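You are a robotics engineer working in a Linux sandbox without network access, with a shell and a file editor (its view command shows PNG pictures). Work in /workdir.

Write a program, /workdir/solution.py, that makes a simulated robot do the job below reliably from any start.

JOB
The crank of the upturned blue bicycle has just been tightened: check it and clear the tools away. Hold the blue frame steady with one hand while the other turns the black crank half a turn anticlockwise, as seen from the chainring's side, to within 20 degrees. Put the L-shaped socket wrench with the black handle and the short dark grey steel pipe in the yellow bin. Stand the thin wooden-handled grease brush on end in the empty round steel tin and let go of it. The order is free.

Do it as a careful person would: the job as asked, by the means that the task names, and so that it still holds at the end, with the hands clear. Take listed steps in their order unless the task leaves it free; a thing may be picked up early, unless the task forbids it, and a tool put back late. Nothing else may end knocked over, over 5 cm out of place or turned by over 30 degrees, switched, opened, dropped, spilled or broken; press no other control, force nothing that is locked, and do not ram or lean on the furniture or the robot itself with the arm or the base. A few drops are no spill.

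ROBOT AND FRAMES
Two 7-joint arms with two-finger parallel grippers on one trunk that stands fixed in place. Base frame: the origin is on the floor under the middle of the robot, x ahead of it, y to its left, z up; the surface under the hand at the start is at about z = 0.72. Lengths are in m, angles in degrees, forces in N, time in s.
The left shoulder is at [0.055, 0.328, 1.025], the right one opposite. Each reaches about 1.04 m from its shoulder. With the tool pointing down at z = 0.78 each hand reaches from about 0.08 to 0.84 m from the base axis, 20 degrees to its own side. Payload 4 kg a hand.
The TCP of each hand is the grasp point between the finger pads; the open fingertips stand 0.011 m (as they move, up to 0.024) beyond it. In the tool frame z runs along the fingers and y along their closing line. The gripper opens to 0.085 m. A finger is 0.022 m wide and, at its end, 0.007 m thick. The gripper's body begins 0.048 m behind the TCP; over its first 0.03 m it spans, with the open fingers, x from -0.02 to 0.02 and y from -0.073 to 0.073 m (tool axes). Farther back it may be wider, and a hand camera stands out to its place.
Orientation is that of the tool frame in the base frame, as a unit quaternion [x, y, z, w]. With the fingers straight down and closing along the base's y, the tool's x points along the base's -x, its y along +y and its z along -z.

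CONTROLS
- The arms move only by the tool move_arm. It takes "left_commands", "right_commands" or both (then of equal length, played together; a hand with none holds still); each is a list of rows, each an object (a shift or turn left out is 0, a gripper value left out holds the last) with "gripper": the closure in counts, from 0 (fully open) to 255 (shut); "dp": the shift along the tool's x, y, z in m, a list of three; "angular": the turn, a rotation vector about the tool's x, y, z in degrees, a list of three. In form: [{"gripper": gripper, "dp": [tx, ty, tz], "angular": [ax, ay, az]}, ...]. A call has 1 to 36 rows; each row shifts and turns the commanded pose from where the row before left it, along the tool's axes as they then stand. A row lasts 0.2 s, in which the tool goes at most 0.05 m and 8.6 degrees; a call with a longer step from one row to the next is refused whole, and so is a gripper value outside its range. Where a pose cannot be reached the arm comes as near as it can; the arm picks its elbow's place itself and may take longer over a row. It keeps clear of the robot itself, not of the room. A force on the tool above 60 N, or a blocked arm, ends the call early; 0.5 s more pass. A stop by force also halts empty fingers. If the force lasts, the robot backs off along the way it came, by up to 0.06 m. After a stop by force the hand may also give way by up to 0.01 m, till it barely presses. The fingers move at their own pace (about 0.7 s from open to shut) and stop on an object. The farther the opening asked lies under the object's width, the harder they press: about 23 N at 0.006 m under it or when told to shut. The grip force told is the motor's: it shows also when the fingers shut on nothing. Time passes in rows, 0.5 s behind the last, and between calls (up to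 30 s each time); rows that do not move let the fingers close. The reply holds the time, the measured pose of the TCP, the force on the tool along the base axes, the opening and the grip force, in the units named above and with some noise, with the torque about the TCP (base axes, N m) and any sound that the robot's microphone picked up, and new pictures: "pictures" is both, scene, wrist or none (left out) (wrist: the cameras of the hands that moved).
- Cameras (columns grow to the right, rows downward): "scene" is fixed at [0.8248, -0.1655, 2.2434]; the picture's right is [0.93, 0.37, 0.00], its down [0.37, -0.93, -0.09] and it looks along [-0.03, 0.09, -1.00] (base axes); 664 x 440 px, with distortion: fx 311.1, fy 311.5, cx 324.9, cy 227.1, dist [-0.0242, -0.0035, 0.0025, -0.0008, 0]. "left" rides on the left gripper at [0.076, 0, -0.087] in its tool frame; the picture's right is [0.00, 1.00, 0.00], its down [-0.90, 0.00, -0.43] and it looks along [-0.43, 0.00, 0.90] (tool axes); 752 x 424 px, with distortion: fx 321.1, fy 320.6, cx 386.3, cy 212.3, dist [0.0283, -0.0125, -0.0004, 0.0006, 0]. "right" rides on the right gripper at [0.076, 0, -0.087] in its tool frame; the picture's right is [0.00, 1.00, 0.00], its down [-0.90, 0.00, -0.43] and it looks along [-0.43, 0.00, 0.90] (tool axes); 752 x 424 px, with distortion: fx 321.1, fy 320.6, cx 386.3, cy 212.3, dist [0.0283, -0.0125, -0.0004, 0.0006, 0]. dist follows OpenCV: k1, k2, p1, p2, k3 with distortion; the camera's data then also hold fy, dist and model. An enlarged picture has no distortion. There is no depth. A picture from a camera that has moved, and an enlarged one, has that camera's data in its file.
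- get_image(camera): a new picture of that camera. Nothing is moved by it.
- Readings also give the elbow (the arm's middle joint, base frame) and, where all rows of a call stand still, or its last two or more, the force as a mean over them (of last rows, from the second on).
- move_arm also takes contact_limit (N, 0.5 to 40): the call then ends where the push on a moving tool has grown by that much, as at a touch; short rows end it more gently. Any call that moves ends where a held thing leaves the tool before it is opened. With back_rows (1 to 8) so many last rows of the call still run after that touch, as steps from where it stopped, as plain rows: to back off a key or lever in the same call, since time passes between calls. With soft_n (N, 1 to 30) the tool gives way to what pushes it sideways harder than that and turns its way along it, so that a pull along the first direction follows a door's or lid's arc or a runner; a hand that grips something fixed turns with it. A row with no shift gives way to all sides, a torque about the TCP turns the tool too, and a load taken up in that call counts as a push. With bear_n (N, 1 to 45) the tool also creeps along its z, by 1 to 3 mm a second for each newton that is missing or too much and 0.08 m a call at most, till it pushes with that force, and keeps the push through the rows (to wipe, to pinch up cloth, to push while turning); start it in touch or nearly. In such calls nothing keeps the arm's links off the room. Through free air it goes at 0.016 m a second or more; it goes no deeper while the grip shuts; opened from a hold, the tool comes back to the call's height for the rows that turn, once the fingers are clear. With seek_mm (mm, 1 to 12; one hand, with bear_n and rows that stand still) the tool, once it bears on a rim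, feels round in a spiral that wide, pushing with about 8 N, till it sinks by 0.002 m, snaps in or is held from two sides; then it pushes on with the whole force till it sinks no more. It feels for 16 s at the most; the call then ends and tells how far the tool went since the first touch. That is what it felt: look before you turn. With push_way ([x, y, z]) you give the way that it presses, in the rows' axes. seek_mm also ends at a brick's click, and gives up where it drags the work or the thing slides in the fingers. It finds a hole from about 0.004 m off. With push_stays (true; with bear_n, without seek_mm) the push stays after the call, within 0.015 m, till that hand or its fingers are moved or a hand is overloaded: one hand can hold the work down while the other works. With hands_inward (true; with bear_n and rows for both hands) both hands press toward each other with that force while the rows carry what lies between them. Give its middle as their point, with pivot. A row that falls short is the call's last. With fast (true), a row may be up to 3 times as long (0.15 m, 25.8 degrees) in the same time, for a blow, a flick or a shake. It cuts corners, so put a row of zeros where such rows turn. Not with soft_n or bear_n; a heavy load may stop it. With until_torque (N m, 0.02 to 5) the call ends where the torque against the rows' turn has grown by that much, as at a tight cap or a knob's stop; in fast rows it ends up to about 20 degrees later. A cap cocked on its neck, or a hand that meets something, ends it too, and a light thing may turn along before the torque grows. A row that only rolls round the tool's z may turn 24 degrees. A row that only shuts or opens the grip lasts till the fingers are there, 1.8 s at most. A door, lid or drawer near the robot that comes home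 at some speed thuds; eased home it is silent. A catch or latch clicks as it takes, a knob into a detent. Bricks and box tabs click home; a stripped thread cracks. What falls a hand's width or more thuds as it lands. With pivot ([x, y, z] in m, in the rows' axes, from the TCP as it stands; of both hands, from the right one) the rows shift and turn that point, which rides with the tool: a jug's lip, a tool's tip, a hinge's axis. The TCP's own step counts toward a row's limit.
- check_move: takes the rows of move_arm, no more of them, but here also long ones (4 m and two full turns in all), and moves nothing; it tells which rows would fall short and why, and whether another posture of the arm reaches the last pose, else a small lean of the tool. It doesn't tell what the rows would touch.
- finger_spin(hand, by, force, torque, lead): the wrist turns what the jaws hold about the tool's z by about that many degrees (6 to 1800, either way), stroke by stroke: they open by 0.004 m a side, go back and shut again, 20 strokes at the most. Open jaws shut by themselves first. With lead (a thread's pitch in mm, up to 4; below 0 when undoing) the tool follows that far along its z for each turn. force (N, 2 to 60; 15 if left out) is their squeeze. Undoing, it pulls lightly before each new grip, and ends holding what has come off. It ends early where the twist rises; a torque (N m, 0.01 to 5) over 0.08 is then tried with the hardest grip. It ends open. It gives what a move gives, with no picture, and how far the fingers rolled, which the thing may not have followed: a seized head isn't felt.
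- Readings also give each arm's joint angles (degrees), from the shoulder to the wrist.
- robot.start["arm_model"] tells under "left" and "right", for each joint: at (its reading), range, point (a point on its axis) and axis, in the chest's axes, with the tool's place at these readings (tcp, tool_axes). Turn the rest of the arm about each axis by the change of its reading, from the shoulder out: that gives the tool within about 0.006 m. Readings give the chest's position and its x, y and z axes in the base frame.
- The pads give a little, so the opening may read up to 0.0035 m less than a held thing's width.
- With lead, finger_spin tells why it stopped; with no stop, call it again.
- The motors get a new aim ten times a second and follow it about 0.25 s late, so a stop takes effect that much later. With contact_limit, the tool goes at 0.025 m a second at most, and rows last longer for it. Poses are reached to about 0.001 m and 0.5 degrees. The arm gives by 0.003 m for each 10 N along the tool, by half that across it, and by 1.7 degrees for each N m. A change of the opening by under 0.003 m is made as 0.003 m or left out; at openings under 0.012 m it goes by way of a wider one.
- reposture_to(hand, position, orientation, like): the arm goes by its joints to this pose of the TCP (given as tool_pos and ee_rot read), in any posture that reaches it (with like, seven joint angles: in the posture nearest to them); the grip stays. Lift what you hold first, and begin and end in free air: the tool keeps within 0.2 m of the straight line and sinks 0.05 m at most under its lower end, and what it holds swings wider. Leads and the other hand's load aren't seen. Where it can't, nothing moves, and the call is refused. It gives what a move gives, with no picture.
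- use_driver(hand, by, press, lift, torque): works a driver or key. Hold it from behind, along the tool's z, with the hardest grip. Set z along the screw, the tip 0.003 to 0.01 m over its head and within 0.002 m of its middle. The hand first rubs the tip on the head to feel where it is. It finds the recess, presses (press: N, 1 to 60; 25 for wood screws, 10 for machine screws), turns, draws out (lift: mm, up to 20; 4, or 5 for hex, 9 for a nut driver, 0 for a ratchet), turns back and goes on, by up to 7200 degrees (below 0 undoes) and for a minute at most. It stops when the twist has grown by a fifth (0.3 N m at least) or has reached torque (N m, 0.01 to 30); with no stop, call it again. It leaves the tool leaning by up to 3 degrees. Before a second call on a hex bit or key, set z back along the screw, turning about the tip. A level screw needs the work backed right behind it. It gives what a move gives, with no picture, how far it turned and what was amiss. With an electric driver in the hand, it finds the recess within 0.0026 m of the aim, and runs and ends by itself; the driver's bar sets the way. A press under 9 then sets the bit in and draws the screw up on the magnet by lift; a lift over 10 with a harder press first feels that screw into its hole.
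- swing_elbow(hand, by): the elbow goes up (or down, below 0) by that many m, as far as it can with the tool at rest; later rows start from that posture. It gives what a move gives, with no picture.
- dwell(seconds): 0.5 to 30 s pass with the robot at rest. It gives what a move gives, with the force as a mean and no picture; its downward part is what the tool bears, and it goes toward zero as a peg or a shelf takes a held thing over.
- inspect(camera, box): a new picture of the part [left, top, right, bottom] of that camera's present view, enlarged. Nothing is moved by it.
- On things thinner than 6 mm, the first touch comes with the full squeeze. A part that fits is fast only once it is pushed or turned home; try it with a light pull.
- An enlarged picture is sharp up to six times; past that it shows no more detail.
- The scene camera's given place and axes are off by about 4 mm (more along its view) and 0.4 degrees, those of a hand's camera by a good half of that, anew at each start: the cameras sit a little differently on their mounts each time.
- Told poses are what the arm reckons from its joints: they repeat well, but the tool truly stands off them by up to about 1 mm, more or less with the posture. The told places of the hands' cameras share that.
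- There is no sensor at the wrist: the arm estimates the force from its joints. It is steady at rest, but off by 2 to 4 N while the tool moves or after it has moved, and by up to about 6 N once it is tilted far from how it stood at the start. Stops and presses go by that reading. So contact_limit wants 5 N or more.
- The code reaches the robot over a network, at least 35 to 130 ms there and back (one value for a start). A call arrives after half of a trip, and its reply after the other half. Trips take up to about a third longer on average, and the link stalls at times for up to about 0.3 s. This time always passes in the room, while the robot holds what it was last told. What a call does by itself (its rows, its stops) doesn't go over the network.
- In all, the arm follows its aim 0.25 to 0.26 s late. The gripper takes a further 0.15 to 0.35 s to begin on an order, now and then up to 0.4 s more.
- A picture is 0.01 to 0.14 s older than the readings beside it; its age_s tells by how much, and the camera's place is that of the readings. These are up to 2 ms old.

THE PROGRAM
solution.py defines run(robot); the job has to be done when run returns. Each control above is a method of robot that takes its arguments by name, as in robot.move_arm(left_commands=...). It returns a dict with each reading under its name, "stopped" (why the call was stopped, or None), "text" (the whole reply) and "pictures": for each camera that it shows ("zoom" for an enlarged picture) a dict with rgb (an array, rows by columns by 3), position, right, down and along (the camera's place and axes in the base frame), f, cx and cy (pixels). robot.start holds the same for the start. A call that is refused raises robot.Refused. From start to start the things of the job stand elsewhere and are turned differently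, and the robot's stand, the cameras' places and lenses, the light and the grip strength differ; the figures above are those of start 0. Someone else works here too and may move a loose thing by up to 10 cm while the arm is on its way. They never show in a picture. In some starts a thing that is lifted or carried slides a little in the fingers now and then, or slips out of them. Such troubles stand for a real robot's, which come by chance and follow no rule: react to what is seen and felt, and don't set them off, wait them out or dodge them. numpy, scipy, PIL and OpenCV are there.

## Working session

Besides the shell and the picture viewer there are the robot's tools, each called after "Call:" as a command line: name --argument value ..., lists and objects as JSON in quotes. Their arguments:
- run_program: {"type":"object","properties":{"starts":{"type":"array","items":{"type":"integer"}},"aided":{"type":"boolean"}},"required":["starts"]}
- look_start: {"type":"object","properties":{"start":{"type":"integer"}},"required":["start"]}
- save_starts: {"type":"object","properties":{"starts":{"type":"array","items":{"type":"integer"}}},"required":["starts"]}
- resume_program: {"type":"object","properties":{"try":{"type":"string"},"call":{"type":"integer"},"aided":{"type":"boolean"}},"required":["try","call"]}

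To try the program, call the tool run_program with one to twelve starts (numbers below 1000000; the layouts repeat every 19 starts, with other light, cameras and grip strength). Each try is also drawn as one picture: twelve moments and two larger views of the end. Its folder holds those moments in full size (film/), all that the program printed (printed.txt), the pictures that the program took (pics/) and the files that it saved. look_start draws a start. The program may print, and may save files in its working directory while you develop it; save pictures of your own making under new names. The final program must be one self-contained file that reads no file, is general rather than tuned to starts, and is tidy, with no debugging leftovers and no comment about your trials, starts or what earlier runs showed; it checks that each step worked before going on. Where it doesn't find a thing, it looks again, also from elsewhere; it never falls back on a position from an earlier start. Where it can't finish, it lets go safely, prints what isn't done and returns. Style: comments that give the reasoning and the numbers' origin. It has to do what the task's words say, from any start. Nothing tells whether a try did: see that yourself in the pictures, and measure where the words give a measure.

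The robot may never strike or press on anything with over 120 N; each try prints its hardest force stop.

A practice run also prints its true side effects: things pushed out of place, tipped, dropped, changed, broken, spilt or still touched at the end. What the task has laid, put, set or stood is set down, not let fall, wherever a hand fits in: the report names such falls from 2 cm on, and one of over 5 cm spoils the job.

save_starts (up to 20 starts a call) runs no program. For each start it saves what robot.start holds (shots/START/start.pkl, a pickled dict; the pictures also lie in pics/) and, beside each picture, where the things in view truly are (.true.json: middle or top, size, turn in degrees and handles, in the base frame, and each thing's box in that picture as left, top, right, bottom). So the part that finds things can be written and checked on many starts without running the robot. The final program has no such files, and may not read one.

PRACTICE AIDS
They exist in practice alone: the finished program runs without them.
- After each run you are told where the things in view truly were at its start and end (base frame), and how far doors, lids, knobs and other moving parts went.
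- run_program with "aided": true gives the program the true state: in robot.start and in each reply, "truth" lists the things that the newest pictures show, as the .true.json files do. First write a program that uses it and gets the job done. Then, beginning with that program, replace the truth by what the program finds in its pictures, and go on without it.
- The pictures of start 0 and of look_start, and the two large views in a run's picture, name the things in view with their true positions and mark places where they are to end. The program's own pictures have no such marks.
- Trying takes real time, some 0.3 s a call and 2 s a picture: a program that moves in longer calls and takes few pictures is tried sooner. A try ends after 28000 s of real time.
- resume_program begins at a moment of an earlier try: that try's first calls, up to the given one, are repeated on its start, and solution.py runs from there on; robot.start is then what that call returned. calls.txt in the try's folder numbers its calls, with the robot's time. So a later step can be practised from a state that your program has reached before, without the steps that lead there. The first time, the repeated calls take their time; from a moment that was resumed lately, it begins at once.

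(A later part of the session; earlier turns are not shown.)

```bash
cd /workdir && md5sum solution.py && sed -n 1,420p solution.py
```

```text
762238f2e39a8ae0af68153fae718d83  solution.py
"""Check the crank of the upturned bicycle and clear the tools away.

1. The left hand grips the down tube while the right carries the crank arm through half a turn.
2. The socket wrench and the pipe are laid on the floor of the yellow bin.
3. The grease brush is stood in the tin, bristles down and leaning on the rim.

Things are found with the hands' cameras, by fitting sketches of them to the pictures. Every step
begins with a look, and is repeated until that look shows it done: so a tool that has been moved, or
has slipped from the fingers, is simply found and taken again.
"""
import contextlib
import itertools

import cv2
import numpy as np
from scipy.spatial.transform import Rotation

FLOOR = 0.72            # the surface that everything stands on (given with the job)
X, Y, Z = np.eye(3)


class Trouble(Exception):
    """A step did not work out; the text says what was seen or felt."""


# ---------------------------------------------------------------- geometry
# Poses are 4 x 4 matrices, lengths are in m and angles in degrees.

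def unit(v):
    return np.asarray(v, float) / np.linalg.norm(v, axis=-1, keepdims=True)


def shift(x=0.0, y=0.0, z=0.0):
    pose = np.eye(4)
    pose[:3, 3] = x, y, z
    return pose


def turn(axis, degrees):
    pose = np.eye(4)
    pose[:3, :3] = Rotation.from_rotvec(np.radians(degrees) * axis).as_matrix()
    return pose


def aimed(origin, z_axis, y_axis):
    """The pose at origin with this z axis, and its y axis as near y_axis as can be."""
    z = unit(z_axis)
    x = unit(np.cross(y_axis, z))
    pose = shift(*origin)
    pose[:3, :3] = np.column_stack([x, np.cross(z, x), z])
    return pose


def placed(pose, points):
    """Points given in the frame(s) of pose, in the frame that pose is given in."""
    return np.asarray(points) @ np.swapaxes(pose[..., :3, :3], -1, -2) + pose[..., None, :3, 3]


def twist(a, b):
    """The rotation vector (degrees, in a's axes) that turns pose a into pose b."""
    return Rotation.from_matrix(a[:3, :3].T @ b[:3, :3]).as_rotvec(degrees=True)


def apart(a, b):
    """Distance and angle between two poses."""
    return np.linalg.norm(a[:3, 3] - b[:3, 3]), np.linalg.norm(twist(a, b))


def between(a, b, step, angle):
    """Evenly spaced poses after a up to b, at most step and angle apart."""
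    distance, degrees = apart(a, b)
    count = max(1, int(np.ceil(max(distance / step, degrees / angle))))
    way, vector = b[:3, 3] - a[:3, 3], twist(a, b)
    return [shift(*way * k / count) @ a @ turn(vector, k / count) for k in range(1, count + 1)]


def heading(pose):
    """The compass direction of a pose's x axis."""
    return np.degrees(np.arctan2(pose[1, 0], pose[0, 0]))


inverse = np.linalg.inv


# ---------------------------------------------------------------- shapes
# The sizes below are those of the things themselves, read off enlarged pictures.
# Where each thing stands is always taken from the cameras.

class Solid:
    """A box with rounded edges; with half sizes of zero it is a rod or a ball."""

    def __init__(self, pose, half, radius=0.0):
        self.back, self.half, self.radius = inverse(pose), np.array(half), radius

    def distance(self, points):
        over = np.abs(points @ self.back[:3, :3].T + self.back[:3, 3]) - self.half
        return (np.linalg.norm(np.maximum(over, 0), axis=-1)
                + np.minimum(over.max(-1), 0) - self.radius)


def block(pose, low, high):
    low, high = np.array(low), np.array(high)
    return Solid(pose @ shift(*(low + high) / 2), (high - low) / 2)


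def rod(pose, a, b, radius):
    """A round bar from a to b (in the frame of pose) with its ends rounded inward."""
    a, b = np.array(a, float), np.array(b, float)
    half = max(np.linalg.norm(b - a) / 2 - radius / 2, 0.0)
    return Solid(pose @ aimed((a + b) / 2, b - a, np.eye(3)[np.abs(b - a).argmin()]),
                 (0, 0, half), radius)


def clearance(poses, balls, solids):
    """For each pose, the least gap between the balls (x, y, z, radius) on it and the solids."""
    centres = placed(np.asarray(poses), balls[:, :3])
    gaps = [solid.distance(centres) - balls[:, 3] for solid in solids]
    return np.min(gaps, axis=(0, -1)) if gaps else np.ones(centres.shape[:-2])


class Tool:
    """A long thing that lies on the floor, as round bars (from, to, radius) in its own frame.

    x runs along the first bar, which is the one to grip; holds are the places along it where
    the fingers may go, the best one first, and weight tells how much it matters to keep to that.
    """

    def __init__(self, name, bars, holds, weight):
        self.name, self.bars, self.holds, self.weight = name, bars, holds, weight
        self.radius = bars[0][2]
        self.balls = np.array([
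            [*point, radius] for a, b, radius in bars
            for point in np.linspace(a + radius / 2 * unit(np.subtract(b, a)),
                                     b - radius / 2 * unit(np.subtract(b, a)),
                                     2 + int(np.linalg.norm(np.subtract(b, a)) / 0.02))])

    def __str__(self):
        return self.name

    def solids(self, pose):
        return [rod(pose, *bar) for bar in self.bars]


# Handle, shaft, then head, shank and socket, which stand off sideways along +y. It balances
# near the handle's inner end.
WRENCH = Tool("socket wrench",
              [((-0.0975, 0, 0), (0.0165, 0, 0), 0.0102), ((0.0165, 0, 0), (0.0965, 0, 0), 0.0052),
               ((0.077, -0.0105, 0), (0.077, 0.0105, 0), 0.0105),
               ((0.077, 0.0105, 0), (0.077, 0.049, 0), 0.006),
               ((0.077, 0.049, 0), (0.077, 0.08, 0), 0.0105)],
              holds=(0.005, 0.0, -0.007, -0.014, -0.024), weight=4.0)
PIPE = Tool("steel pipe", [((-0.085, 0, 0), (0.085, 0, 0), 0.0128)],
            holds=(0.0, -0.01, 0.01, -0.02, 0.02, -0.03, 0.03), weight=2.0)
# Wooden handle, ferrule and bristles. Held by its upper end, it leaves the fingers well over the
# tin's rim; the last three holds only serve to fetch it out of a corner.
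BRUSH = Tool("grease brush",
             [((-0.0835, 0, 0), (0.034, 0, 0), 0.0065), ((0.034, 0, 0), (0.0565, 0, 0), 0.0076),
              ((0.0565, 0, 0), (0.0835, 0, 0), 0.0078)],
             holds=(-0.035, -0.045, -0.025, -0.055, -0.07, 0.0, 0.025, 0.05), weight=0.5)
TOOLS = WRENCH, PIPE, BRUSH

# The bin's frame lies on the floor under its middle, with x toward its low, open front.
BIN, BIN_HALF, BIN_TOP, BIN_LIP, BIN_FLOOR = "yellow bin", (0.1175, 0.075), 0.125, 0.062, 0.003
TIN, TIN_RADIUS, TIN_TOP, TIN_FLOOR = "steel tin", 0.042, 0.075, 0.002


def bin_solids(pose):
    """Side walls, their turned-in front edges, back wall, its ledge, and front lip."""
    (length, width), top = BIN_HALF, BIN_TOP
    return [block(pose, *corners) for corners in (
        ((-length, 0.071, 0), (length, width, top)), ((-length, -width, 0), (length, -0.071, top)),
        ((0.112, 0.061, 0), (length, width, top)), ((0.112, -width, 0), (length, -0.061, top)),
        ((-length, -width, 0), (-0.112, width, top)),
        ((-length, -width, 0.105), (-0.104, width, top)),
        ((0.111, -width, 0), (length, width, BIN_LIP)))]


def tin_solids(pose):
    return [Solid(pose @ shift(z=0.033), (0, 0, 0.033), TIN_RADIUS + 0.001)]


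# The bicycle's frame has its origin in the middle of the crank's spindle, x toward the rear,
# z up and y away from the chainring's side.
BIKE, SPINDLE_HEIGHT = "blue frame", 0.563
DOWN_TUBE = ((-0.09, -0.004, -0.053), (-0.44, -0.012, -0.259), 0.025)
BLUE_TUBES = [
    DOWN_TUBE,
    ((-0.004, 0, -0.09), (-0.01, 0, -0.35), 0.015),                         # seat tube
    ((-0.26, 0, -0.333), (-0.02, 0, -0.267), 0.019),                        # top tube, up to its bend
    ((0.089, -0.047, -0.032), (0.309, -0.052, -0.122), 0.012),              # chain stays
    ((0.091, 0.051, -0.028), (0.308, 0.089, -0.126), 0.012),
    ((0.019, -0.018, -0.263), (0.306, -0.067, -0.131), 0.008),              # seat stays
    ((0.02, 0.037, -0.266), (0.302, 0.087, -0.121), 0.008)]
BIKE_PARTS = [
    ((-0.46, 0, -0.342), (-0.26, 0, -0.33), 0.02),                          # rest of the top tube
    ((-0.46, 0, -0.24), (-0.485, 0, -0.37), 0.025),                         # head tube
    ((-0.14, 0, -0.52), (0.13, 0, -0.52), 0.065),                           # saddle
    ((-0.012, 0, -0.36), (-0.02, 0, -0.52), 0.016),                         # seat post
    ((0.3, -0.08, -0.11), (0.46, -0.08, -0.11), 0.06),                      # derailleur
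    ((-0.5, 0, -0.25), (-0.5, 0, 0.2), 0.1),                                # fork
    ((-0.48, -0.32, -0.52), (-0.48, 0.32, -0.52), 0.07)]                    # handlebar
CRANK_LENGTH, CRANK_OUT = 0.153, 0.072      # spindle to pedal eye; the arm's middle off the frame's
RING_RADIUS, RING_OUT = 0.081, 0.0525


def bike_solids(pose):
    return [rod(pose, *bar) for bar in BLUE_TUBES + BIKE_PARTS]


# The robot's own plate, the columns of its arms and its mast.
ROBOT_STAND = [block(np.eye(4), (-0.11, -0.47, 0.0), (0.175, 0.47, 0.745))] + [
    rod(np.eye(4), (x, y, 0.7), (x, y, top), 0.065)
    for x, y, top in ((0.06, 0.33, 1.1), (0.06, -0.33, 1.1), (-0.06, 0.0, 1.7))]


CAMERA = np.array([0.076, 0.0, -0.087])     # a hand camera's place in the tool's frame


def fingertip(opening):
    """How far the fingertips stand beyond the TCP: they swing on links 0.057 m long, from
    0.024 m when nearly shut to 0.011 m when open."""
    return 0.024 - 0.057 + np.sqrt(0.057 ** 2 - (opening / 2 - 0.0052) ** 2)


def hand_balls(opening):
    """The hand as balls (x, y, z, radius) in the tool's frame."""
    half, tip = opening / 2, fingertip(opening)
    knuckle = 0.058 + 0.1 * half + 0.004 * (half / 0.0425) ** 2
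    balls = [(0, 0, -0.075, 0.025), (0, 0, -0.125, 0.042), (-0.043, 0, -0.1, 0.022),
             (0.081, 0, -0.102, 0.021)]                                     # body and camera
    balls += [(0, 0, z, 0.047) for z in (-0.17, -0.22, -0.27, -0.31)]       # wrist
    for y in (-1, 1):
        balls += [(0.055, 0.028 * y, -0.155, 0.025), (0, 0.02 * y, -0.085, 0.022),
                  (0, y * (half + 0.016), tip - 0.051, 0.013),
                  (0, y * (half + 0.014 + knuckle) / 2, tip - 0.074, 0.011)]
        for x in (-1, 1):
            balls += [(0.0075 * x, y * (half + 0.0035), tip - 0.0035, 0.0035),
                      (0.008 * x, y * knuckle, tip - 0.097, 0.007)]
            balls += [(0.005 * x, y * (half + 0.0065), tip - back, 0.0065)
                      for back in (0.013, 0.024, 0.035)]
    return np.array(balls)



# ---------------------------------------------------------------- seeing
# Everything is found in one way: a sketch of the thing is laid into the picture, and shifted
# until its lines lie on the picture's edges. Edges outlast sun, shade and colour casts.

def spot(point, axis=Z, side=0.0, front=0.0):
    """A point of a sketch. It stands off a bar's axis by side across the line of sight and by
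    front along it, which gives the outline of a round bar from wherever it is seen."""
    return [*point, *axis, side, front]


def line(points, side=0.0):
    """Probes for an edge along these points: pairs of spots that show its direction."""
    axes = unit(np.gradient(np.array(points, float), axis=0))
    return [(spot(p, axis, side), spot(p + 0.001 * axis, axis, side)) for p, axis in zip(points, axes)]


def along(a, b, spacing=0.008):
    """Points on the way from a to b that keep off its ends."""
    count = max(2, round(np.linalg.norm(np.subtract(b, a)) / spacing))
    return np.linspace(a, b, 2 * count + 1)[1::2]


def circle(centre, radius, upright=False, count=36):
    """Points round a circle in the x-y plane or, if upright, in the x-z plane."""
    angles = np.linspace(0, 2 * np.pi, count, endpoint=False)[:, None]
    return centre + radius * (np.cos(angles) * X + np.sin(angles) * (Z if upright else Y))


def radial(centre, first, second, upright=False, count=24):
    """Probes that compare two circles about one centre."""
    circles = [circle(centre, radius, upright, count) for radius in (first, second)]
    return [(spot(a), spot(b)) for a, b in zip(*circles)]


def sides(a, b, radius, spacing=0.008):
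    """Probes for the two long edges of a round bar."""
    return line(along(a, b, spacing), radius) + line(along(a, b, spacing), -radius)


def end(a, b, radius):
    """Probes for the edge across the end b of a bar."""
    axis = unit(np.subtract(b, a))
    return [[spot(b, axis, radius * np.sin(angle), radius * np.cos(angle))
             for angle in (first, first + 0.05)] for first in np.linspace(-0.7, 0.7, 5)]


def beyond(a, b, radius):
    """Probes for sides that go on past the end b: a sign of something longer than the bar."""
    axis = unit(np.subtract(b, a))
    return sides(b + 0.008 * axis, b + 0.032 * axis, radius)


def across(a, b, first, second, spacing=0.016):
    """Probes that compare two places to either side of a bar's axis, all along it."""
    axis = unit(np.subtract(b, a))
    return [(spot(p, axis, way * first), spot(p, axis, way * second))
            for p in along(a, b, spacing) for way in (1, -1)]


def flanks(a, b, radius):
    """Probes that compare a bar with what lies to its left and right."""
    return across(a, b, radius / 2, radius + 0.004)


def lengthwise(a, b, radius):
    """Probes that compare each place on a bar with its neighbours, 4 mm up and down the bar."""
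    axis, points = unit(np.subtract(b, a)), along(a, b, 0.004)
    return [(spot(p, axis, side), spot(q, axis, side)) for side in (-radius / 2, radius / 2)
            for pair in zip(points, points[1:]) for p, q in (pair, pair[::-1])]


# What a probe asks for, as weights on the maps that features() makes: an edge, yellow, or that its
# first spot be darker, warmer, redder, yellower, greener or bluer than its second. A step in the
# logarithm of the colours by one over the weight counts as plain to see.
EDGE, YELLOW = np.eye(6)[[0, 2]]
DARKER, WARMER, REDDER, YELLOWER, GREENER, BLUER = (np.array((0, 0, 0, *weights)) for weights in (
    (0, -5, 0), (7, 0, -7), (2, -2, 0), (0, 12, -12), (-14, 14, 0), (-3, -3, 6)))
GRAIN = 0.014           # the floor's own speckle makes edges up to about this strong
UNSEEN = 0.3            # what a hidden probe counts for: about as much as a look-alike gets


class Sketch:
    """How a thing looks: parts of (weight, kind, probes), in the thing's own frame. A part with
    a negative weight is something that must not be there."""

    def __init__(self, *parts):
        self.probes = np.array([probe for _, _, probes in parts for probe in probes])
        self.kinds = np.array([kind for _, kind, probes in parts for _ in probes])
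        self.weights = np.array([weight / len(probes) for weight, _, probes in parts for _ in probes])
        self.weights /= self.weights[self.weights > 0].sum()

    def spots(self, poses, eye):
        """Where the probes' spots are, for a batch of poses seen from eye."""
        flat = self.probes.reshape(-1, 8)
        points, axes = placed(poses, flat[:, :3]), flat[:, 3:6] @ poses[:, :3, :3].transpose(0, 2, 1)
        side = unit(np.cross(axes, points - eye))
        # Of the two halves of a bar's end, the one that sticks out farther makes the outline.
        front = np.cross(axes, side) * np.sign(((points - eye) * axes).sum(-1, keepdims=True))
        return points + flat[:, 6:7] * side + flat[:, 7:] * front


def features(rgb):
    """Six maps of a picture: two for edges, one for yellow, and the logarithm of each colour.

    An edge is kept as a vector of twice its angle, so that it does not matter which side is the
    brighter. Its length is near 1 on any sharp edge, and small on speckle and on soft shading.
    """
    # The logarithm makes a step the same in sun and shade; the 25 keeps dark grain from growing.
    log = np.log(cv2.GaussianBlur(rgb.astype(np.float32), (0, 0), 0.8) + 25)
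    gx, gy = (cv2.Sobel(log, -1, *order, scale=1 / 8) for order in ((1, 0), (0, 1)))
    slope = np.sqrt((gx * gx + gy * gy).mean(-1)) + 1e-6
    crest = np.maximum(slope - 0.8 * cv2.GaussianBlur(slope, (0, 0), 2.5), 0)
    scale = crest / np.hypot(cv2.dilate(crest, np.ones((3, 3), np.uint8)), GRAIN) / slope ** 2
    # Green over blue: about 0.1 on concrete, 0.25 on wood, and 0.4 or more on the yellow bin.
    yellow = np.clip((log[..., 1] - log[..., 2] - 0.22) / 0.15, -1, 1)
    cosine, sine = (gy * gy - gx * gx).mean(-1), -2 * (gx * gy).mean(-1)
    return np.dstack([cosine * scale, sine * scale, yellow, log])


class View:
    """One picture, with the place that it was taken from."""

    def __init__(self, picture, offset=np.zeros(3)):
        self.picture = picture
        self.eye = picture["position"] + offset
        self.axes = np.column_stack([picture[axis] for axis in ("right", "down", "along")])
        self.free = np.ones(picture["rgb"].shape[:2], np.float32)
        self.free[[0, 1, -2, -1]] = self.free[:, [0, 1, -2, -1]] = 0
        self.maps = {0: features(picture["rgb"])}

    def project(self, points):
        """The pixels of points in the base frame; what is not before the lens goes far outside."""
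        camera = self.picture
        x, y, z = np.moveaxis((points - self.eye) @ self.axes, -1, 0)
        ahead = z > 0.5 * np.hypot(x, y)        # up to 63 degrees off axis: past the picture's corners
        x, y = np.where(ahead, x, 0) / z, np.where(ahead, y, 0) / z
        k1, k2, p1, p2, k3 = camera.get("dist", np.zeros(5))
        r2 = x * x + y * y
        gain = 1 + r2 * (k1 + r2 * (k2 + r2 * k3))
        fx, fy = camera["f"], camera.get("fy", camera["f"])
        u = camera["cx"] + fx * (x * gain + 2 * p1 * x * y + p2 * (r2 + 2 * x * x))
        v = camera["cy"] + fy * (y * gain + 2 * p2 * x * y + p1 * (r2 + 2 * y * y))
        return np.stack([np.where(ahead, u, -1000), v], -1).astype(np.float32)

    def cover(self, points):
        """Leave out the part of the picture that a convex body with these corners hides."""
        pixels = self.project(np.array(points))
        pixels = pixels[pixels[:, 0] > -1000].round().astype(np.int32)
        if len(pixels):
            cv2.fillConvexPoly(self.free, cv2.convexHull(pixels), 0)

    def cover_hand(self, hand, opening):
        """Each finger is a pad with a knuckle behind it, and links that spread from there."""
        half, tip = opening / 2, fingertip(opening)
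        for way in (1, -1):
            pad = itertools.product((-0.013, 0.013), (half - 0.002, half + 0.016), (tip + 0.002, -0.045))
            links = [*itertools.product((-0.015, 0.018), (half - 0.002, half + 0.04), (tip - 0.038,)),
                     *itertools.product((-0.015, 0.018), (0.009, 0.075), (-0.07,))]
            for corners in (pad, links):
                self.cover(placed(hand, np.array(list(corners)) * (1, way, 1)))

    def cover_tool(self, tool, pose):
        for a, b, radius in tool.bars:
            box = (radius + 0.002) * np.array(list(itertools.product((-0.9, 0.9), repeat=3)))
            self.cover(placed(pose, np.vstack([a + box, b + box])))

    def read(self, image, points):
        return cv2.remap(image, self.project(points), None, cv2.INTER_LINEAR)

    def match(self, sketch, poses, reach=0.0):
        """For each pose: how well the sketch fits (1 at best), and the share of it that is in view.
        With a reach (m), edges that far off count too."""
        spots = sketch.spots(poses, self.eye)
        pixels = self.project(spots)
        spread = reach * self.picture["f"] / np.linalg.norm(poses[0, :3, 3] - self.eye)
        blur = 2 ** round(np.log2(spread / 2)) if spread > 1.5 else 0
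```

```bash
cd /workdir && sed -n 421,860p solution.py
```

```text
        if blur not in self.maps:
            self.maps[blur] = cv2.GaussianBlur(self.maps[0], (0, 0), blur)
            self.maps[blur][..., :2] *= np.hypot(1, blur / 1.5)     # blur thins an edge by that much
        values = cv2.remap(self.maps[blur], pixels, None, cv2.INTER_LINEAR)
        free = cv2.remap(self.free, pixels, None, cv2.INTER_LINEAR)
        first, second, seen = values[:, ::2], values[:, 1::2], free[:, ::2] * free[:, 1::2]
        dx, dy = np.moveaxis(pixels[:, 1::2] - pixels[:, ::2], -1, 0)
        doubled = 2 * np.arctan2(dy, dx)
        edge = first[..., 0] * np.cos(doubled) + first[..., 1] * np.sin(doubled)
        marks = (sketch.kinds[:, 0] * edge + sketch.kinds[:, 2] * first[..., 2]
                 + np.tanh(((first - second)[..., 3:] * sketch.kinds[:, 3:]).sum(-1)))
        marks = np.where(sketch.weights > 0, marks, np.maximum(marks, 0))
        weights = np.abs(sketch.weights)
        return (marks * seen) @ sketch.weights, seen @ weights / weights.sum()

    def from_above(self, image, xs, ys, height):
        """An image in the picture's pixels as a map of the level plane at this height, and where
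        that map is good: in view, and seen at no more than 55 degrees from overhead."""
        points = np.stack([*np.meshgrid(xs, ys), np.full((len(ys), len(xs)), height)], -1)
        steep = unit(self.eye - points)[..., 2] > np.cos(np.radians(55))
        return self.read(image, points), steep & (self.read(self.free, points) > 0.99)


def merits(views, sketch, poses, reach=0.0):
    """For each pose: how well the sketch fits the views as a whole, and the share that is in view."""
    batches = np.array_split(np.asarray(poses), 1 + len(poses) // 1000)     # to spare memory
    scores, shares = np.mean([np.hstack([view.match(sketch, batch, reach) for batch in batches])
                              for view in views], axis=0)
    return scores + UNSEEN * (1 - shares), shares


def likeliest(views, sketch, poses, reach, count, least_share=0.0):
    """The poses that fit best; those with too little in view come last."""
    worth, shares = merits(views, sketch, poses, reach)
    return np.asarray(poses)[np.argsort((shares < least_share) - worth)[:count]]


def fit(views, sketch, poses, steps, halvings=5):
    """Shift and turn each of the poses, in its own frame and by ever smaller steps (x, y, z, and
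    degrees about them), to where the sketch fits the views best. The worse half drops out after
    each round. Returns the best pose, its merit, and the share of the sketch that is in view."""
    poses = begun = np.array(poses)
    ways = np.array(list(itertools.product(*[(0, -step, step) if step else (0,) for step in steps])))
    for level in range(halvings):
        moves = np.tile(np.eye(4), (len(ways), 1, 1))
        moves[:, :3, 3] = ways[:, :3] / 2 ** level
        moves[:, :3, :3] = Rotation.from_rotvec(ways[:, 3:] / 2 ** level, degrees=True).as_matrix()
        reach = max(steps[:3]) / 2 ** level if level < halvings - 1 else 0
        for _ in range(6):
            tried = poses[:, None] @ moves
            worth, shares = np.reshape(merits(views, sketch, tried.reshape(-1, 4, 4), reach),
                                       (2, len(poses), -1))
            # A shift has to be worth something, so that a pose stays as it is in any direction
            # that the picture says nothing about.
            moved = np.abs((inverse(begun)[:, None] @ tried)[..., :3, 3]).sum(-1) / max(steps[:3])
            index = np.arange(len(poses)), (worth - 0.01 * moved).argmax(1)
            poses = tried[index]
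            if not index[1].any():
                break
        order = np.argsort(-worth[index])[:max(len(poses) // 2, 3)]
        poses, begun, worth, shares = (a[order] for a in (poses, begun, worth[index], shares[index]))
    return poses[0], worth[0], shares[0]


def in_view(merit, share):
    """How well the part of a sketch that is in view fits."""
    return (merit - UNSEEN * (1 - share)) / max(share, 0.01)


# ---------------------------------------------------------------- what lies on the floor

def sketch_wrench():
    (butt, neck, radius), (_, _, thin), _, shank, socket = WRENCH.bars
    handle, shaft = (neck, butt, radius), (neck, (0.066, 0, 0), thin)
    # A hard shadow has the same outline. But the handle is bluish, never greenish as the pipe is,
    # and it is dark up to its shoulders; the head is darker than the shank.
    head = [(spot((x, 0.006, 0.005)), spot((x, 0.016, 0.005))) for x in (0.075, 0.079)]
    shoulders = [(spot((0.012, y, 0)), spot((0.021, y, 0))) for y in (-0.008, 0.008)]
    return Sketch((2.5, EDGE, sides(*handle)), (1, EDGE, end(*handle) + end(butt, neck, radius)),
                  (1.5, EDGE, sides(*shaft)), (1.5, EDGE, sides(*shank)), (1, EDGE, sides(*socket)),
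                  (1, DARKER, flanks(*handle)), (1.4, DARKER, head + shoulders),
                  (1.8, 2 * BLUER, flanks(*handle)), (-1.5, GREENER, flanks(*handle)),
                  (-3, EDGE, beyond(*handle) + beyond(neck, butt, thin)),
                  (-0.5, EDGE, sides(*shaft[:2], radius)), (-2, YELLOW, across(neck, butt, 0.003, 0)))


def sketch_pipe():
    (a, b, radius), = PIPE.bars
    # Unlike its shadow it is greenish, and gets darker toward its sides. Unlike pliers and other
    # things of its width, it looks the same all along.
    return Sketch((3, EDGE, sides(a, b, radius)), (2, EDGE, end(a, b, radius) + end(b, a, radius)),
                  (0.6, DARKER, across(a, b, radius - 0.002, radius + 0.002)),
                  (2.5, 2 * DARKER, across(a, b, 0.009, 0.005)),
                  (1.2, 2 * GREENER, across(a, b, 0, radius + 0.004)),
                  (-2, EDGE, beyond(a, b, radius) + beyond(b, a, radius)),
                  (-7, 2 * DARKER, lengthwise(a, b, radius)), (-1.5, YELLOW, across(a, b, 0.004, 0)))


def sketch_brush():
    (butt, neck, radius), ferrule, bristles = BRUSH.bars
    handle = neck, butt, radius
    # The bare metal of the ferrule, between wood and reddish bristles, tells which end is which.
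    band = [(spot(x * X), spot(0.046 * X)) for x in (0.022, 0.07)]
    return Sketch((3, EDGE, sides(*handle)), (1.5, EDGE, sides(*ferrule) + sides(*bristles)),
                  (1, EDGE, end(*handle) + end(*bristles)), (0.7, WARMER, flanks(*handle)),
                  (1.5, YELLOWER, flanks(*handle)), (2, WARMER, band),
                  (-1.5, EDGE, beyond(*handle) + beyond(*bristles)),
                  (-3, YELLOW, across(ferrule[0], bristles[1], 0.004, 0)))


def sketch_bin():
    def outline(x, y, z, corners):
        corners = np.multiply(corners, (x, y, z))
        return [probe for a, b in zip(corners, corners[1:]) for probe in line(along(a, b, 0.015))]

    rim, front = [(1, 1, 1), (-1, 1, 1), (-1, -1, 1), (1, -1, 1)], [(1, -1, 1), (1, 1, 1)]
    x, y = np.subtract(BIN_HALF, 0.002)
    # The side walls stand out beyond the low lip, which tells the front from the back.
    tips = [probe for side in (0.0715, -0.0715)
            for probe in line(along((0.09, side, BIN_TOP), (x, side, BIN_TOP)))]
    return Sketch((4, EDGE, outline(x, y, BIN_TOP, rim)), (1, EDGE, outline(x, y, BIN_LIP, front)),
                  (1.5, EDGE, outline(0.111, 0.069, BIN_FLOOR, rim + rim[:1])),
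                  (1.5, YELLOW, outline(0.108, 0.065, BIN_TOP - 0.005, rim)), (1, YELLOW, tips))


def sketch_tin():
    # Rim and floor together tell it from lids and rings. A jar's lid of the same width has an
    # orange wall, too; the tin's is plain steel.
    return Sketch((3, EDGE, line(circle(TIN_TOP * Z, TIN_RADIUS - 0.001))),
                  (2, EDGE, line(circle(TIN_FLOOR * Z, TIN_RADIUS - 0.0015))),
                  (-3, REDDER, radial(TIN_TOP * Z, TIN_RADIUS - 0.0005, TIN_RADIUS - 0.009)))


# For each thing: its sketch, and the merit that it needs. That is about the most that anything else
# on a workshop floor gets from the sketch; the thing itself gets 0.1 to 0.3 more.
LOOKS = {WRENCH: (sketch_wrench(), 0.43), PIPE: (sketch_pipe(), 0.4), BRUSH: (sketch_brush(), 0.53),
         BIN: (sketch_bin(), 0.47), TIN: (sketch_tin(), 0.33)}
SURE = 0.06             # a thing that fits this much better than that needs no second look


def guesses(view, sketch, resting, level, yaws):
    """Poses worth a closer look, for a thing that has the pose resting at the base's origin. The
    edges of its sketch that lie level high in its frame are slid over a map of that plane."""
    cell, half = 0.0025, 60
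    xs, ys = np.arange(0.2, 1.05, cell), np.arange(-0.85, 0.85, cell)
    rgb, good = view.from_above(view.picture["rgb"], xs, ys, resting[2, 3] + level)
    if not good.any():
        return []
    left, top, width, height = cv2.boundingRect(good.astype(np.uint8))
    part = np.s_[top:top + height, left:left + width]
    maps = cv2.GaussianBlur(features(rgb[part])[..., :3] * good[part][..., None], (0, 0), 1.0)
    maps = cv2.copyMakeBorder(maps, half, half, half, half, cv2.BORDER_CONSTANT)
    used = (np.abs(sketch.probes[:, 0, 2] - level) < 0.01) & sketch.kinds[:, :3].any(1)
    edge, _, yellow = sketch.kinds[used, :3].T
    yellow *= sketch.weights[used] > 0      # a tool in the bin mirrors its colour
    poses = []
    for yaw in yaws:
        turned = turn(Z, yaw) @ resting
        spots = sketch.spots(turned[None], 100 * Z)[0].reshape(-1, 2, 3)[used]
        dx, dy = unit(spots[:, 1, :2] - spots[:, 0, :2]).T
        wanted = np.column_stack([edge * (dx * dx - dy * dy), edge * 2 * dx * dy, yellow])
        score = np.zeros((height, width), np.float32)
        for (u, v), weights in zip((spots[:, 0, :2] / cell).round().astype(int) + half,
                                   wanted * sketch.weights[used, None]):
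            score += cv2.transform(maps[v:v + height, u:u + width], weights[None])
        peaks = np.flatnonzero((score == cv2.dilate(score, np.ones((7, 7), np.uint8))) & (score > 0))
        poses += [shift(xs[left + k % width], ys[top + k // width]) @ turned
                  for k in peaks[np.argsort(-score.flat[peaks])[:40]]]
    return poses


def sidesteps(poses):
    """The poses, and those just beside them: a thing's shadow makes a second, poorer fit next to it."""
    return np.vstack([np.array(poses) @ shift(y=aside) for aside in (0, -0.007, 0.007)])


def find(thing, view, near=None):
    """The best pose for a thing on the floor, and by how much it fits better than a look-alike
    would. If too little of it shows only a tenth of that counts, which is never SURE. Near a pose
    where it is expected, it may be largely hidden and needs less proof."""
    sketch, needed = LOOKS[thing]
    steps = np.array((0.004, 0.004, 0, 0, 0, 0 if thing == TIN else 3))
    resting = shift(z=FLOOR + (thing.radius if isinstance(thing, Tool) else 0))
    level, turns = {BIN: (BIN_TOP, 360), TIN: (TIN_TOP, 1), PIPE: (0, 180)}.get(thing, (0, 360))
    poses = [pose for side_up in ((0, 180) if thing is WRENCH else (0,))
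             for pose in guesses(view, sketch, resting @ turn(X, side_up), level, range(0, turns, 5))]
    rough = []          # each a pose, the share of the sketch that must be in view, and a credit
    if poses:
        poses = likeliest([view], sketch, sidesteps(poses), 0.004, 24, least_share=0.6)
        best, _, _ = fit([view], sketch, poses, steps)
        # Only both its ends tell a tool from other bars; bin and tin may be hidden a little more.
        rough.append((best, 0.85 if isinstance(thing, Tool) else 0.7, 0))
    if near is not None:
        lying = shift(*near[:2, 3]) @ turn(Z, heading(near)) @ resting
        rough.append((lying @ turn(X, 180 if near[2, 2] < 0 else 0), 0.2, SURE))
    found = [(None, -1)]
    for guess, least_share, credit in rough:
        around = sidesteps([guess @ turn(Z, askew) for askew in (0, -4, 4)])
        pose, merit, share = fit([view], sketch, around, steps / 2, 4)
        found.append((pose, in_view(merit, share) + credit - needed if share > least_share
                      else min(merit - needed, (merit - needed) / 10)))
    return max(found, key=lambda entry: entry[1])


def find_standing(views, tin):
    """The pose of the brush where it stands in the tin, or None. Only its handle shows. It takes
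    views from two sides, since in one alone anything that lies behind the tin can stand in for it."""
    butt, _, radius = BRUSH.bars[0]
    handle = (0, 0, 0), butt, radius
    sketch = Sketch((3, EDGE, sides(*handle)), (0.7, EDGE, end(*handle)),
                    (1, WARMER, flanks(*handle)), (1, YELLOWER, flanks(*handle)))
    room, length = TIN_RADIUS - radius, BRUSH.bars[-1][1][0]
    feet = [foot for off, count in ((0, 1), (room / 2, 6), (room, 12))
            for foot in circle(TIN_FLOOR * Z, off, count=count)]
    poses = [tin @ aimed(foot, rim - foot, Y) @ turn(Y, 90) @ shift(-length)
             for foot in feet for rim in circle(TIN_TOP * Z, room, count=48)]
    pose, _, _ = fit(views, sketch, likeliest(views, sketch, poses, 0.006, 12),
                     (0, 0.003, 0.003, 0, 2, 2), 4)
    # An empty tin, or a handle that is hidden, gets about UNSEEN; the handle gets twice that.
    return pose if all(merits([view], sketch, [pose])[0][0] > 0.48 for view in views) else None


def sketch_held(tool):
    """What shows how far a held tool has slid: the edges that run across it."""
    a, b, radius = tool.bars[0]
    if tool is PIPE:
        return Sketch((2, EDGE, end(a, b, radius) + end(b, a, radius)),
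                      (-1, EDGE, beyond(a, b, radius) + beyond(b, a, radius)))
    if tool is WRENCH:
        # The black handle and head stand out to both sides of the thin shaft.
        shoulders = [(spot((x + 0.0025 * way, y, 0)), spot((x - 0.0025 * way, y, 0)))
                     for x, way in ((0.0165, -1), (0.0665, 1), (0.0875, -1)) for y in (-0.008, 0.008)]
        return Sketch((2, DARKER / 2, shoulders), (1, EDGE, sides(*tool.bars[3], 0.004)))
    # The ferrule's two borders and the bristles' end, on their upper face. The head is flat and may
    # be rolled any way, so only the round handle tells by its width how far off the brush is.
    borders = [probe for x in (0.032, 0.0555, 0.083)
               for probe in line(along((x, -0.004, 0.005), (x, 0.004, 0.005), 0.002))]
    band = [(spot((outer, 0, 0.005)), spot((inner, 0, 0.005)))
            for outer, inner in ((0.028, 0.037), (0.06, 0.051))]
    return Sketch((3, EDGE, borders), (1, EDGE, end(b, a + 0.001 * X, radius)), (1.5, WARMER, band),
                  (3, EDGE, sides(-0.02 * X, 0.03 * X, radius, 0.005)))


def find_hold(tool, view, hand, hold):
    """How a tool lies in the fingers. The pads leave it free to slide along itself; the brush, which
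    is held far from its middle, may also swing between them. Either has to show clearly in the
    picture to be believed."""
    sketch, slides = sketch_held(tool), np.arange(-0.05, 0.051, 0.001)
    along_it = np.array([shift(slide) for slide in slides])
    worth, shares = merits([view], sketch, hand @ hold @ along_it, 0.002)
    best = (worth - np.minimum(20 * np.abs(slides), 0.08)).argmax()
    if shares[best] > 0.25 and in_view(worth[best], shares[best]) > 0.45:
        hold = hold @ along_it[best]
    if tool is not BRUSH:
        return hold
    pinch = shift((inverse(hold) @ shift(z=fingertip(2 * tool.radius) - tool.radius))[0, 3])
    swung = np.vstack([hand @ hold @ pinch @ turn(Y, angle) @ inverse(pinch) @ along_it[::2]
                       for angle in range(-90, 91, 3)])
    pose, merit, _ = fit([view], sketch, likeliest([view], sketch, swung, 0.002, 12),
                         (0.001, 0.001, 0, 0, 1.5, 1), 3)
    _, unswung, _ = fit([view], sketch, [hand @ hold], (0.001, 0.001, 0, 0, 0, 1), 3)
    return inverse(hand) @ pose if merit > unswung + 0.15 else hold


class FloorMap:
    """How crowded the floor is before the robot, by the edges in the latest picture of each spot."""

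    CELL = 0.005
    XS, YS = np.arange(0.2, 0.8, CELL), np.arange(-0.4, 0.4, CELL)

    def __init__(self):
        self.edges = np.ones((len(self.YS), len(self.XS)), np.float32)      # unseen counts as full

    def add(self, view):
        strength = cv2.blur(np.linalg.norm(view.maps[0][..., :2], axis=-1), (15, 15))
        edges, good = view.from_above(strength, self.XS, self.YS, FLOOR)
        self.edges[good] = edges[good]

    def crowding(self, points):
        """For each row of points, the most edges within 0.03 m of any of them (0 to 1)."""
        cells = ((points[..., :2] - (self.XS[0], self.YS[0])) / self.CELL).astype(np.float32)
        nearby = cv2.dilate(self.edges, np.ones((13, 13), np.uint8))
        return cv2.remap(nearby, cells, None, cv2.INTER_NEAREST, borderValue=1).max(1)


# ---------------------------------------------------------------- the bicycle

def sketch_frame():
    """The blue tubes, the black chainring and the bright bolt in its middle."""
    ring, bolt = -RING_OUT * Y, -0.078 * Y
    return Sketch((4, EDGE, [probe for tube in BLUE_TUBES for probe in sides(*tube, 0.02)]),
                  (3, BLUER, [probe for a, b, radius in BLUE_TUBES
                              for probe in across(a, b, 0, radius + 0.015, 0.04)]),
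                  (3, EDGE, line(circle(ring, RING_RADIUS, True))),
                  (1.5, DARKER, radial(ring, RING_RADIUS - 0.008, RING_RADIUS + 0.008, True)),
                  (1, EDGE, line(circle(bolt, 0.0075, True, 12))),
                  (0.5, DARKER / 3, radial(bolt, 0.011, 0.003, True, 8)))


def sketch_crank():
    """The crank pointing along x: its arm, the pedal's eye, and the chainring's five bright bolts."""
    arm = (0.03, -CRANK_OUT, 0), (CRANK_LENGTH - 0.015, -CRANK_OUT, 0), 0.0105
    eye = np.array([CRANK_LENGTH, -0.0815, 0])
    bolts = [probe for bolt in placed(turn(Y, -20), circle(-0.055 * Y, 0.072, True, 5))
             for probe in radial(bolt, 0.006, 0, True, 4)]
    return Sketch((3, EDGE, sides(*arm)), (1.5, EDGE, line(circle(eye, 0.0155, True, 16))),
                  (2, DARKER / 2, across((RING_RADIUS, -CRANK_OUT, 0), arm[1], 0.007, 0.016)),
                  (1.5, DARKER / 2, bolts))


def find_frame(views):
    """The bicycle's pose, anywhere within reach ahead with the chainring toward the robot, or None."""
    sketch = sketch_frame()
    places = np.array([shift(x, y, FLOOR + SPINDLE_HEIGHT) for x in np.arange(0.7, 1.25, 0.03)
                       for y in np.arange(-0.36, 0.4, 0.03)])
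    poses = np.vstack([places @ turn(Z, yaw) for yaw in range(-126, -50, 6)])
    pose, merit, share = fit(views, sketch, likeliest(views, sketch, poses, 0.02, 16),
                             (0.012, 0.012, 0, 0, 0, 2))
    return pose if share > 0.6 and in_view(merit, share) > 0.4 else None


def find_crank(views, bike):
    """From close by: the bicycle's exact pose and the crank's angle, or None."""
    bike, merit, share = fit(views, sketch_frame(), [bike], (0.004, 0.004, 0.004, 0, 0, 1), 4)
    angles = np.arange(0, 360, 0.5)
    worth, shares = merits(views, sketch_crank(), [bike @ turn(Y, -angle) for angle in angles])
    best = worth.argmax()
    if in_view(merit, share) > 0.4 and in_view(worth[best], shares[best]) > 0.35:
        return bike, angles[best]
    return None


# ---------------------------------------------------------------- the hands' own cameras

def camera_offset(picture, hand):
    """A hand's camera sits some 3 mm off its told place. The open fingertips in its picture
    show by how much, in the tool's axes."""
    # The grey plate on the camera's side of each fingertip, and the far edge of its pad.
    plate = [(0.011, 0.044, -0.0264), (0.011, 0.044, 0.008),
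             (0.011, 0.0493, 0.008), (0.011, 0.0493, -0.0264)]
    edges = [*zip(plate, plate[1:] + plate[:1]), ((-0.0105, 0.0427, -0.022), (-0.0105, 0.0427, 0.004))]
    sketch = Sketch(*[(1, EDGE, line(along(a, b, 0.003) * (1, way, 1)))
                      for a, b in edges for way in (1, -1)])
    near = [hand @ shift(*corner) for corner in itertools.product((-0.003, 0.003), repeat=3)]
    pose, merit, share = fit([View(picture)], sketch, near, (0.002, 0.002, 0.002, 0, 0, 0))
    return -(inverse(hand) @ pose)[:3, 3] if in_view(merit, share) > 0.45 else np.zeros(3)

# ---------------------------------------------------------------- arms

class Chain:
    """The kinematics of one arm, for whole batches of postures (joint angles in radians)."""

    # First guesses: elbow up or swung to either side, wrist bent either way, hand at three rolls.
    SEEDS = np.radians([(15 + swing, 35, swing, 85, 0, bend, roll) for swing in (0, -55, 55)
                        for bend in (55, -45) for roll in (0, -110, 110)])

    def __init__(self, start, side):
        model = start["arm_model"][side]
        chest = shift(*start["chest position"])
        chest[:3, :3] = np.transpose(start["chest axes"])
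        self.zero = np.radians(model["at"])
        self.low, self.high = np.radians(model["range"]).T
        self.points = placed(chest, model["point"])
        self.axes = unit(np.array(model["axis"]) @ chest[:3, :3].T)
        self.tool = chest @ aimed(model["tcp"], model["tool_axes"][2], model["tool_axes"][1])
        self.skew = np.array([np.cross(np.eye(3), axis) for axis in self.axes])

    def forward(self, q):
        """The tool's poses, and a point on each joint's axis with that axis."""
        rot, offset = np.tile(np.eye(3), (len(q), 1, 1)), np.zeros((len(q), 3))
        points, axes = np.empty((2, len(q), 7, 3))
        for j, skew in enumerate(self.skew):
            points[:, j], axes[:, j] = rot @ self.points[j] + offset, rot @ self.axes[j]
            angle = (q[:, j] - self.zero[j])[:, None, None]
            rot = rot @ (np.eye(3) + np.sin(angle) * skew + (1 - np.cos(angle)) * (skew @ skew))
            offset = points[:, j] - rot @ self.points[j]
        motion = np.tile(np.eye(4), (len(q), 1, 1))
        motion[:, :3, :3], motion[:, :3, 3] = rot, offset
        return motion @ self.tool, points, axes

    def solve(self, goals, q, rounds=20):
        """Damped least squares from q to the goals: the postures, and which of them got there."""
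        lever = 0.3                     # m for each radian: about the hand's length
        for _ in range(rounds):
            tool, points, axes = self.forward(q)
            swing = Rotation.from_matrix(goals[..., :3, :3] @ tool[:, :3, :3].transpose(0, 2, 1))
            error = np.hstack([goals[..., :3, 3] - tool[:, :3, 3], lever * swing.as_rotvec()])
            rates = np.concatenate([np.cross(axes, tool[:, None, :3, 3] - points), lever * axes], 2)
            normal = rates.transpose(0, 2, 1) @ rates + 1e-4 * np.eye(6)
            step = (rates @ np.linalg.solve(normal, error[..., None]))[..., 0]
            step *= 0.5 / np.maximum(np.abs(step).max(1, keepdims=True), 0.5)
            q = np.clip(q + step, self.low + 0.15, self.high - 0.15)    # 9 degrees of reserve
        return q, np.linalg.norm(error, axis=1) < 1e-3

    def strain(self, q):
        """How awkward postures are: 0 is easy; about 1 is a joint at its limit or a straight wrist,
        which cannot turn every way. An elbow that sinks toward the floor's things is ruled out."""
        room = np.degrees(np.minimum(q - self.low, self.high - q))
        elbow = self.forward(q)[1][:, 3, 2]
        straight_wrist = np.clip(1 - np.degrees(np.abs(q[:, 5])) / 30, 0, 1)
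        return (1.5 * (np.clip(1 - room / 45, 0, 1) ** 2).sum(1) + 1.5 * straight_wrist ** 2
                + 0.1 * (q[:, [2, 4]] ** 2).sum(1) + np.where(elbow < FLOOR + 0.28, np.inf, 0))

    def postures(self, paths, now=None):
        """For paths of equally many poses, each pose near the one before it: the posture to begin
        each path with, and the worst strain along it (infinite if it is out of reach). Given the
        posture that the arm has now, those near it are preferred."""
        paths = np.asarray(paths)
        seeds = self.SEEDS if now is None else np.vstack([self.SEEDS, now])
        goals = np.repeat(paths, len(seeds), axis=0)
        first, reached = self.solve(goals[:, 0], np.tile(seeds, (len(paths), 1)))
        q, worst = first, self.strain(first)
        for k in range(1, paths.shape[1]):
            before = q
            q, there = self.solve(goals[:, k], q, 7)
            reached &= there & (np.abs(q - before).max(1) < 1.0)    # no flip of the wrist
            worst = np.maximum(worst, self.strain(q))
        if now is not None:
            worst += 0.15 * np.abs(first - now).sum(1)
        worst = np.where(reached, worst, np.inf).reshape(len(paths), -1)
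        best = worst.argmin(1)
        return first.reshape(len(paths), -1, 7)[np.arange(len(paths)), best], worst.min(1)


class Lost(Trouble):
    """What the hand held has left its fingers."""

    def __init__(self, tool, place):
        super().__init__(f"the {tool} left the fingers")
        self.tool, self.place = tool, place


class Arm:
    """One arm with its gripper, moved by poses in the base frame."""

    OPEN = 0.085

    def __init__(self, robot, side):
        self.robot, self.side = robot, side
        self.outward = 1 if side == "left" else -1
```

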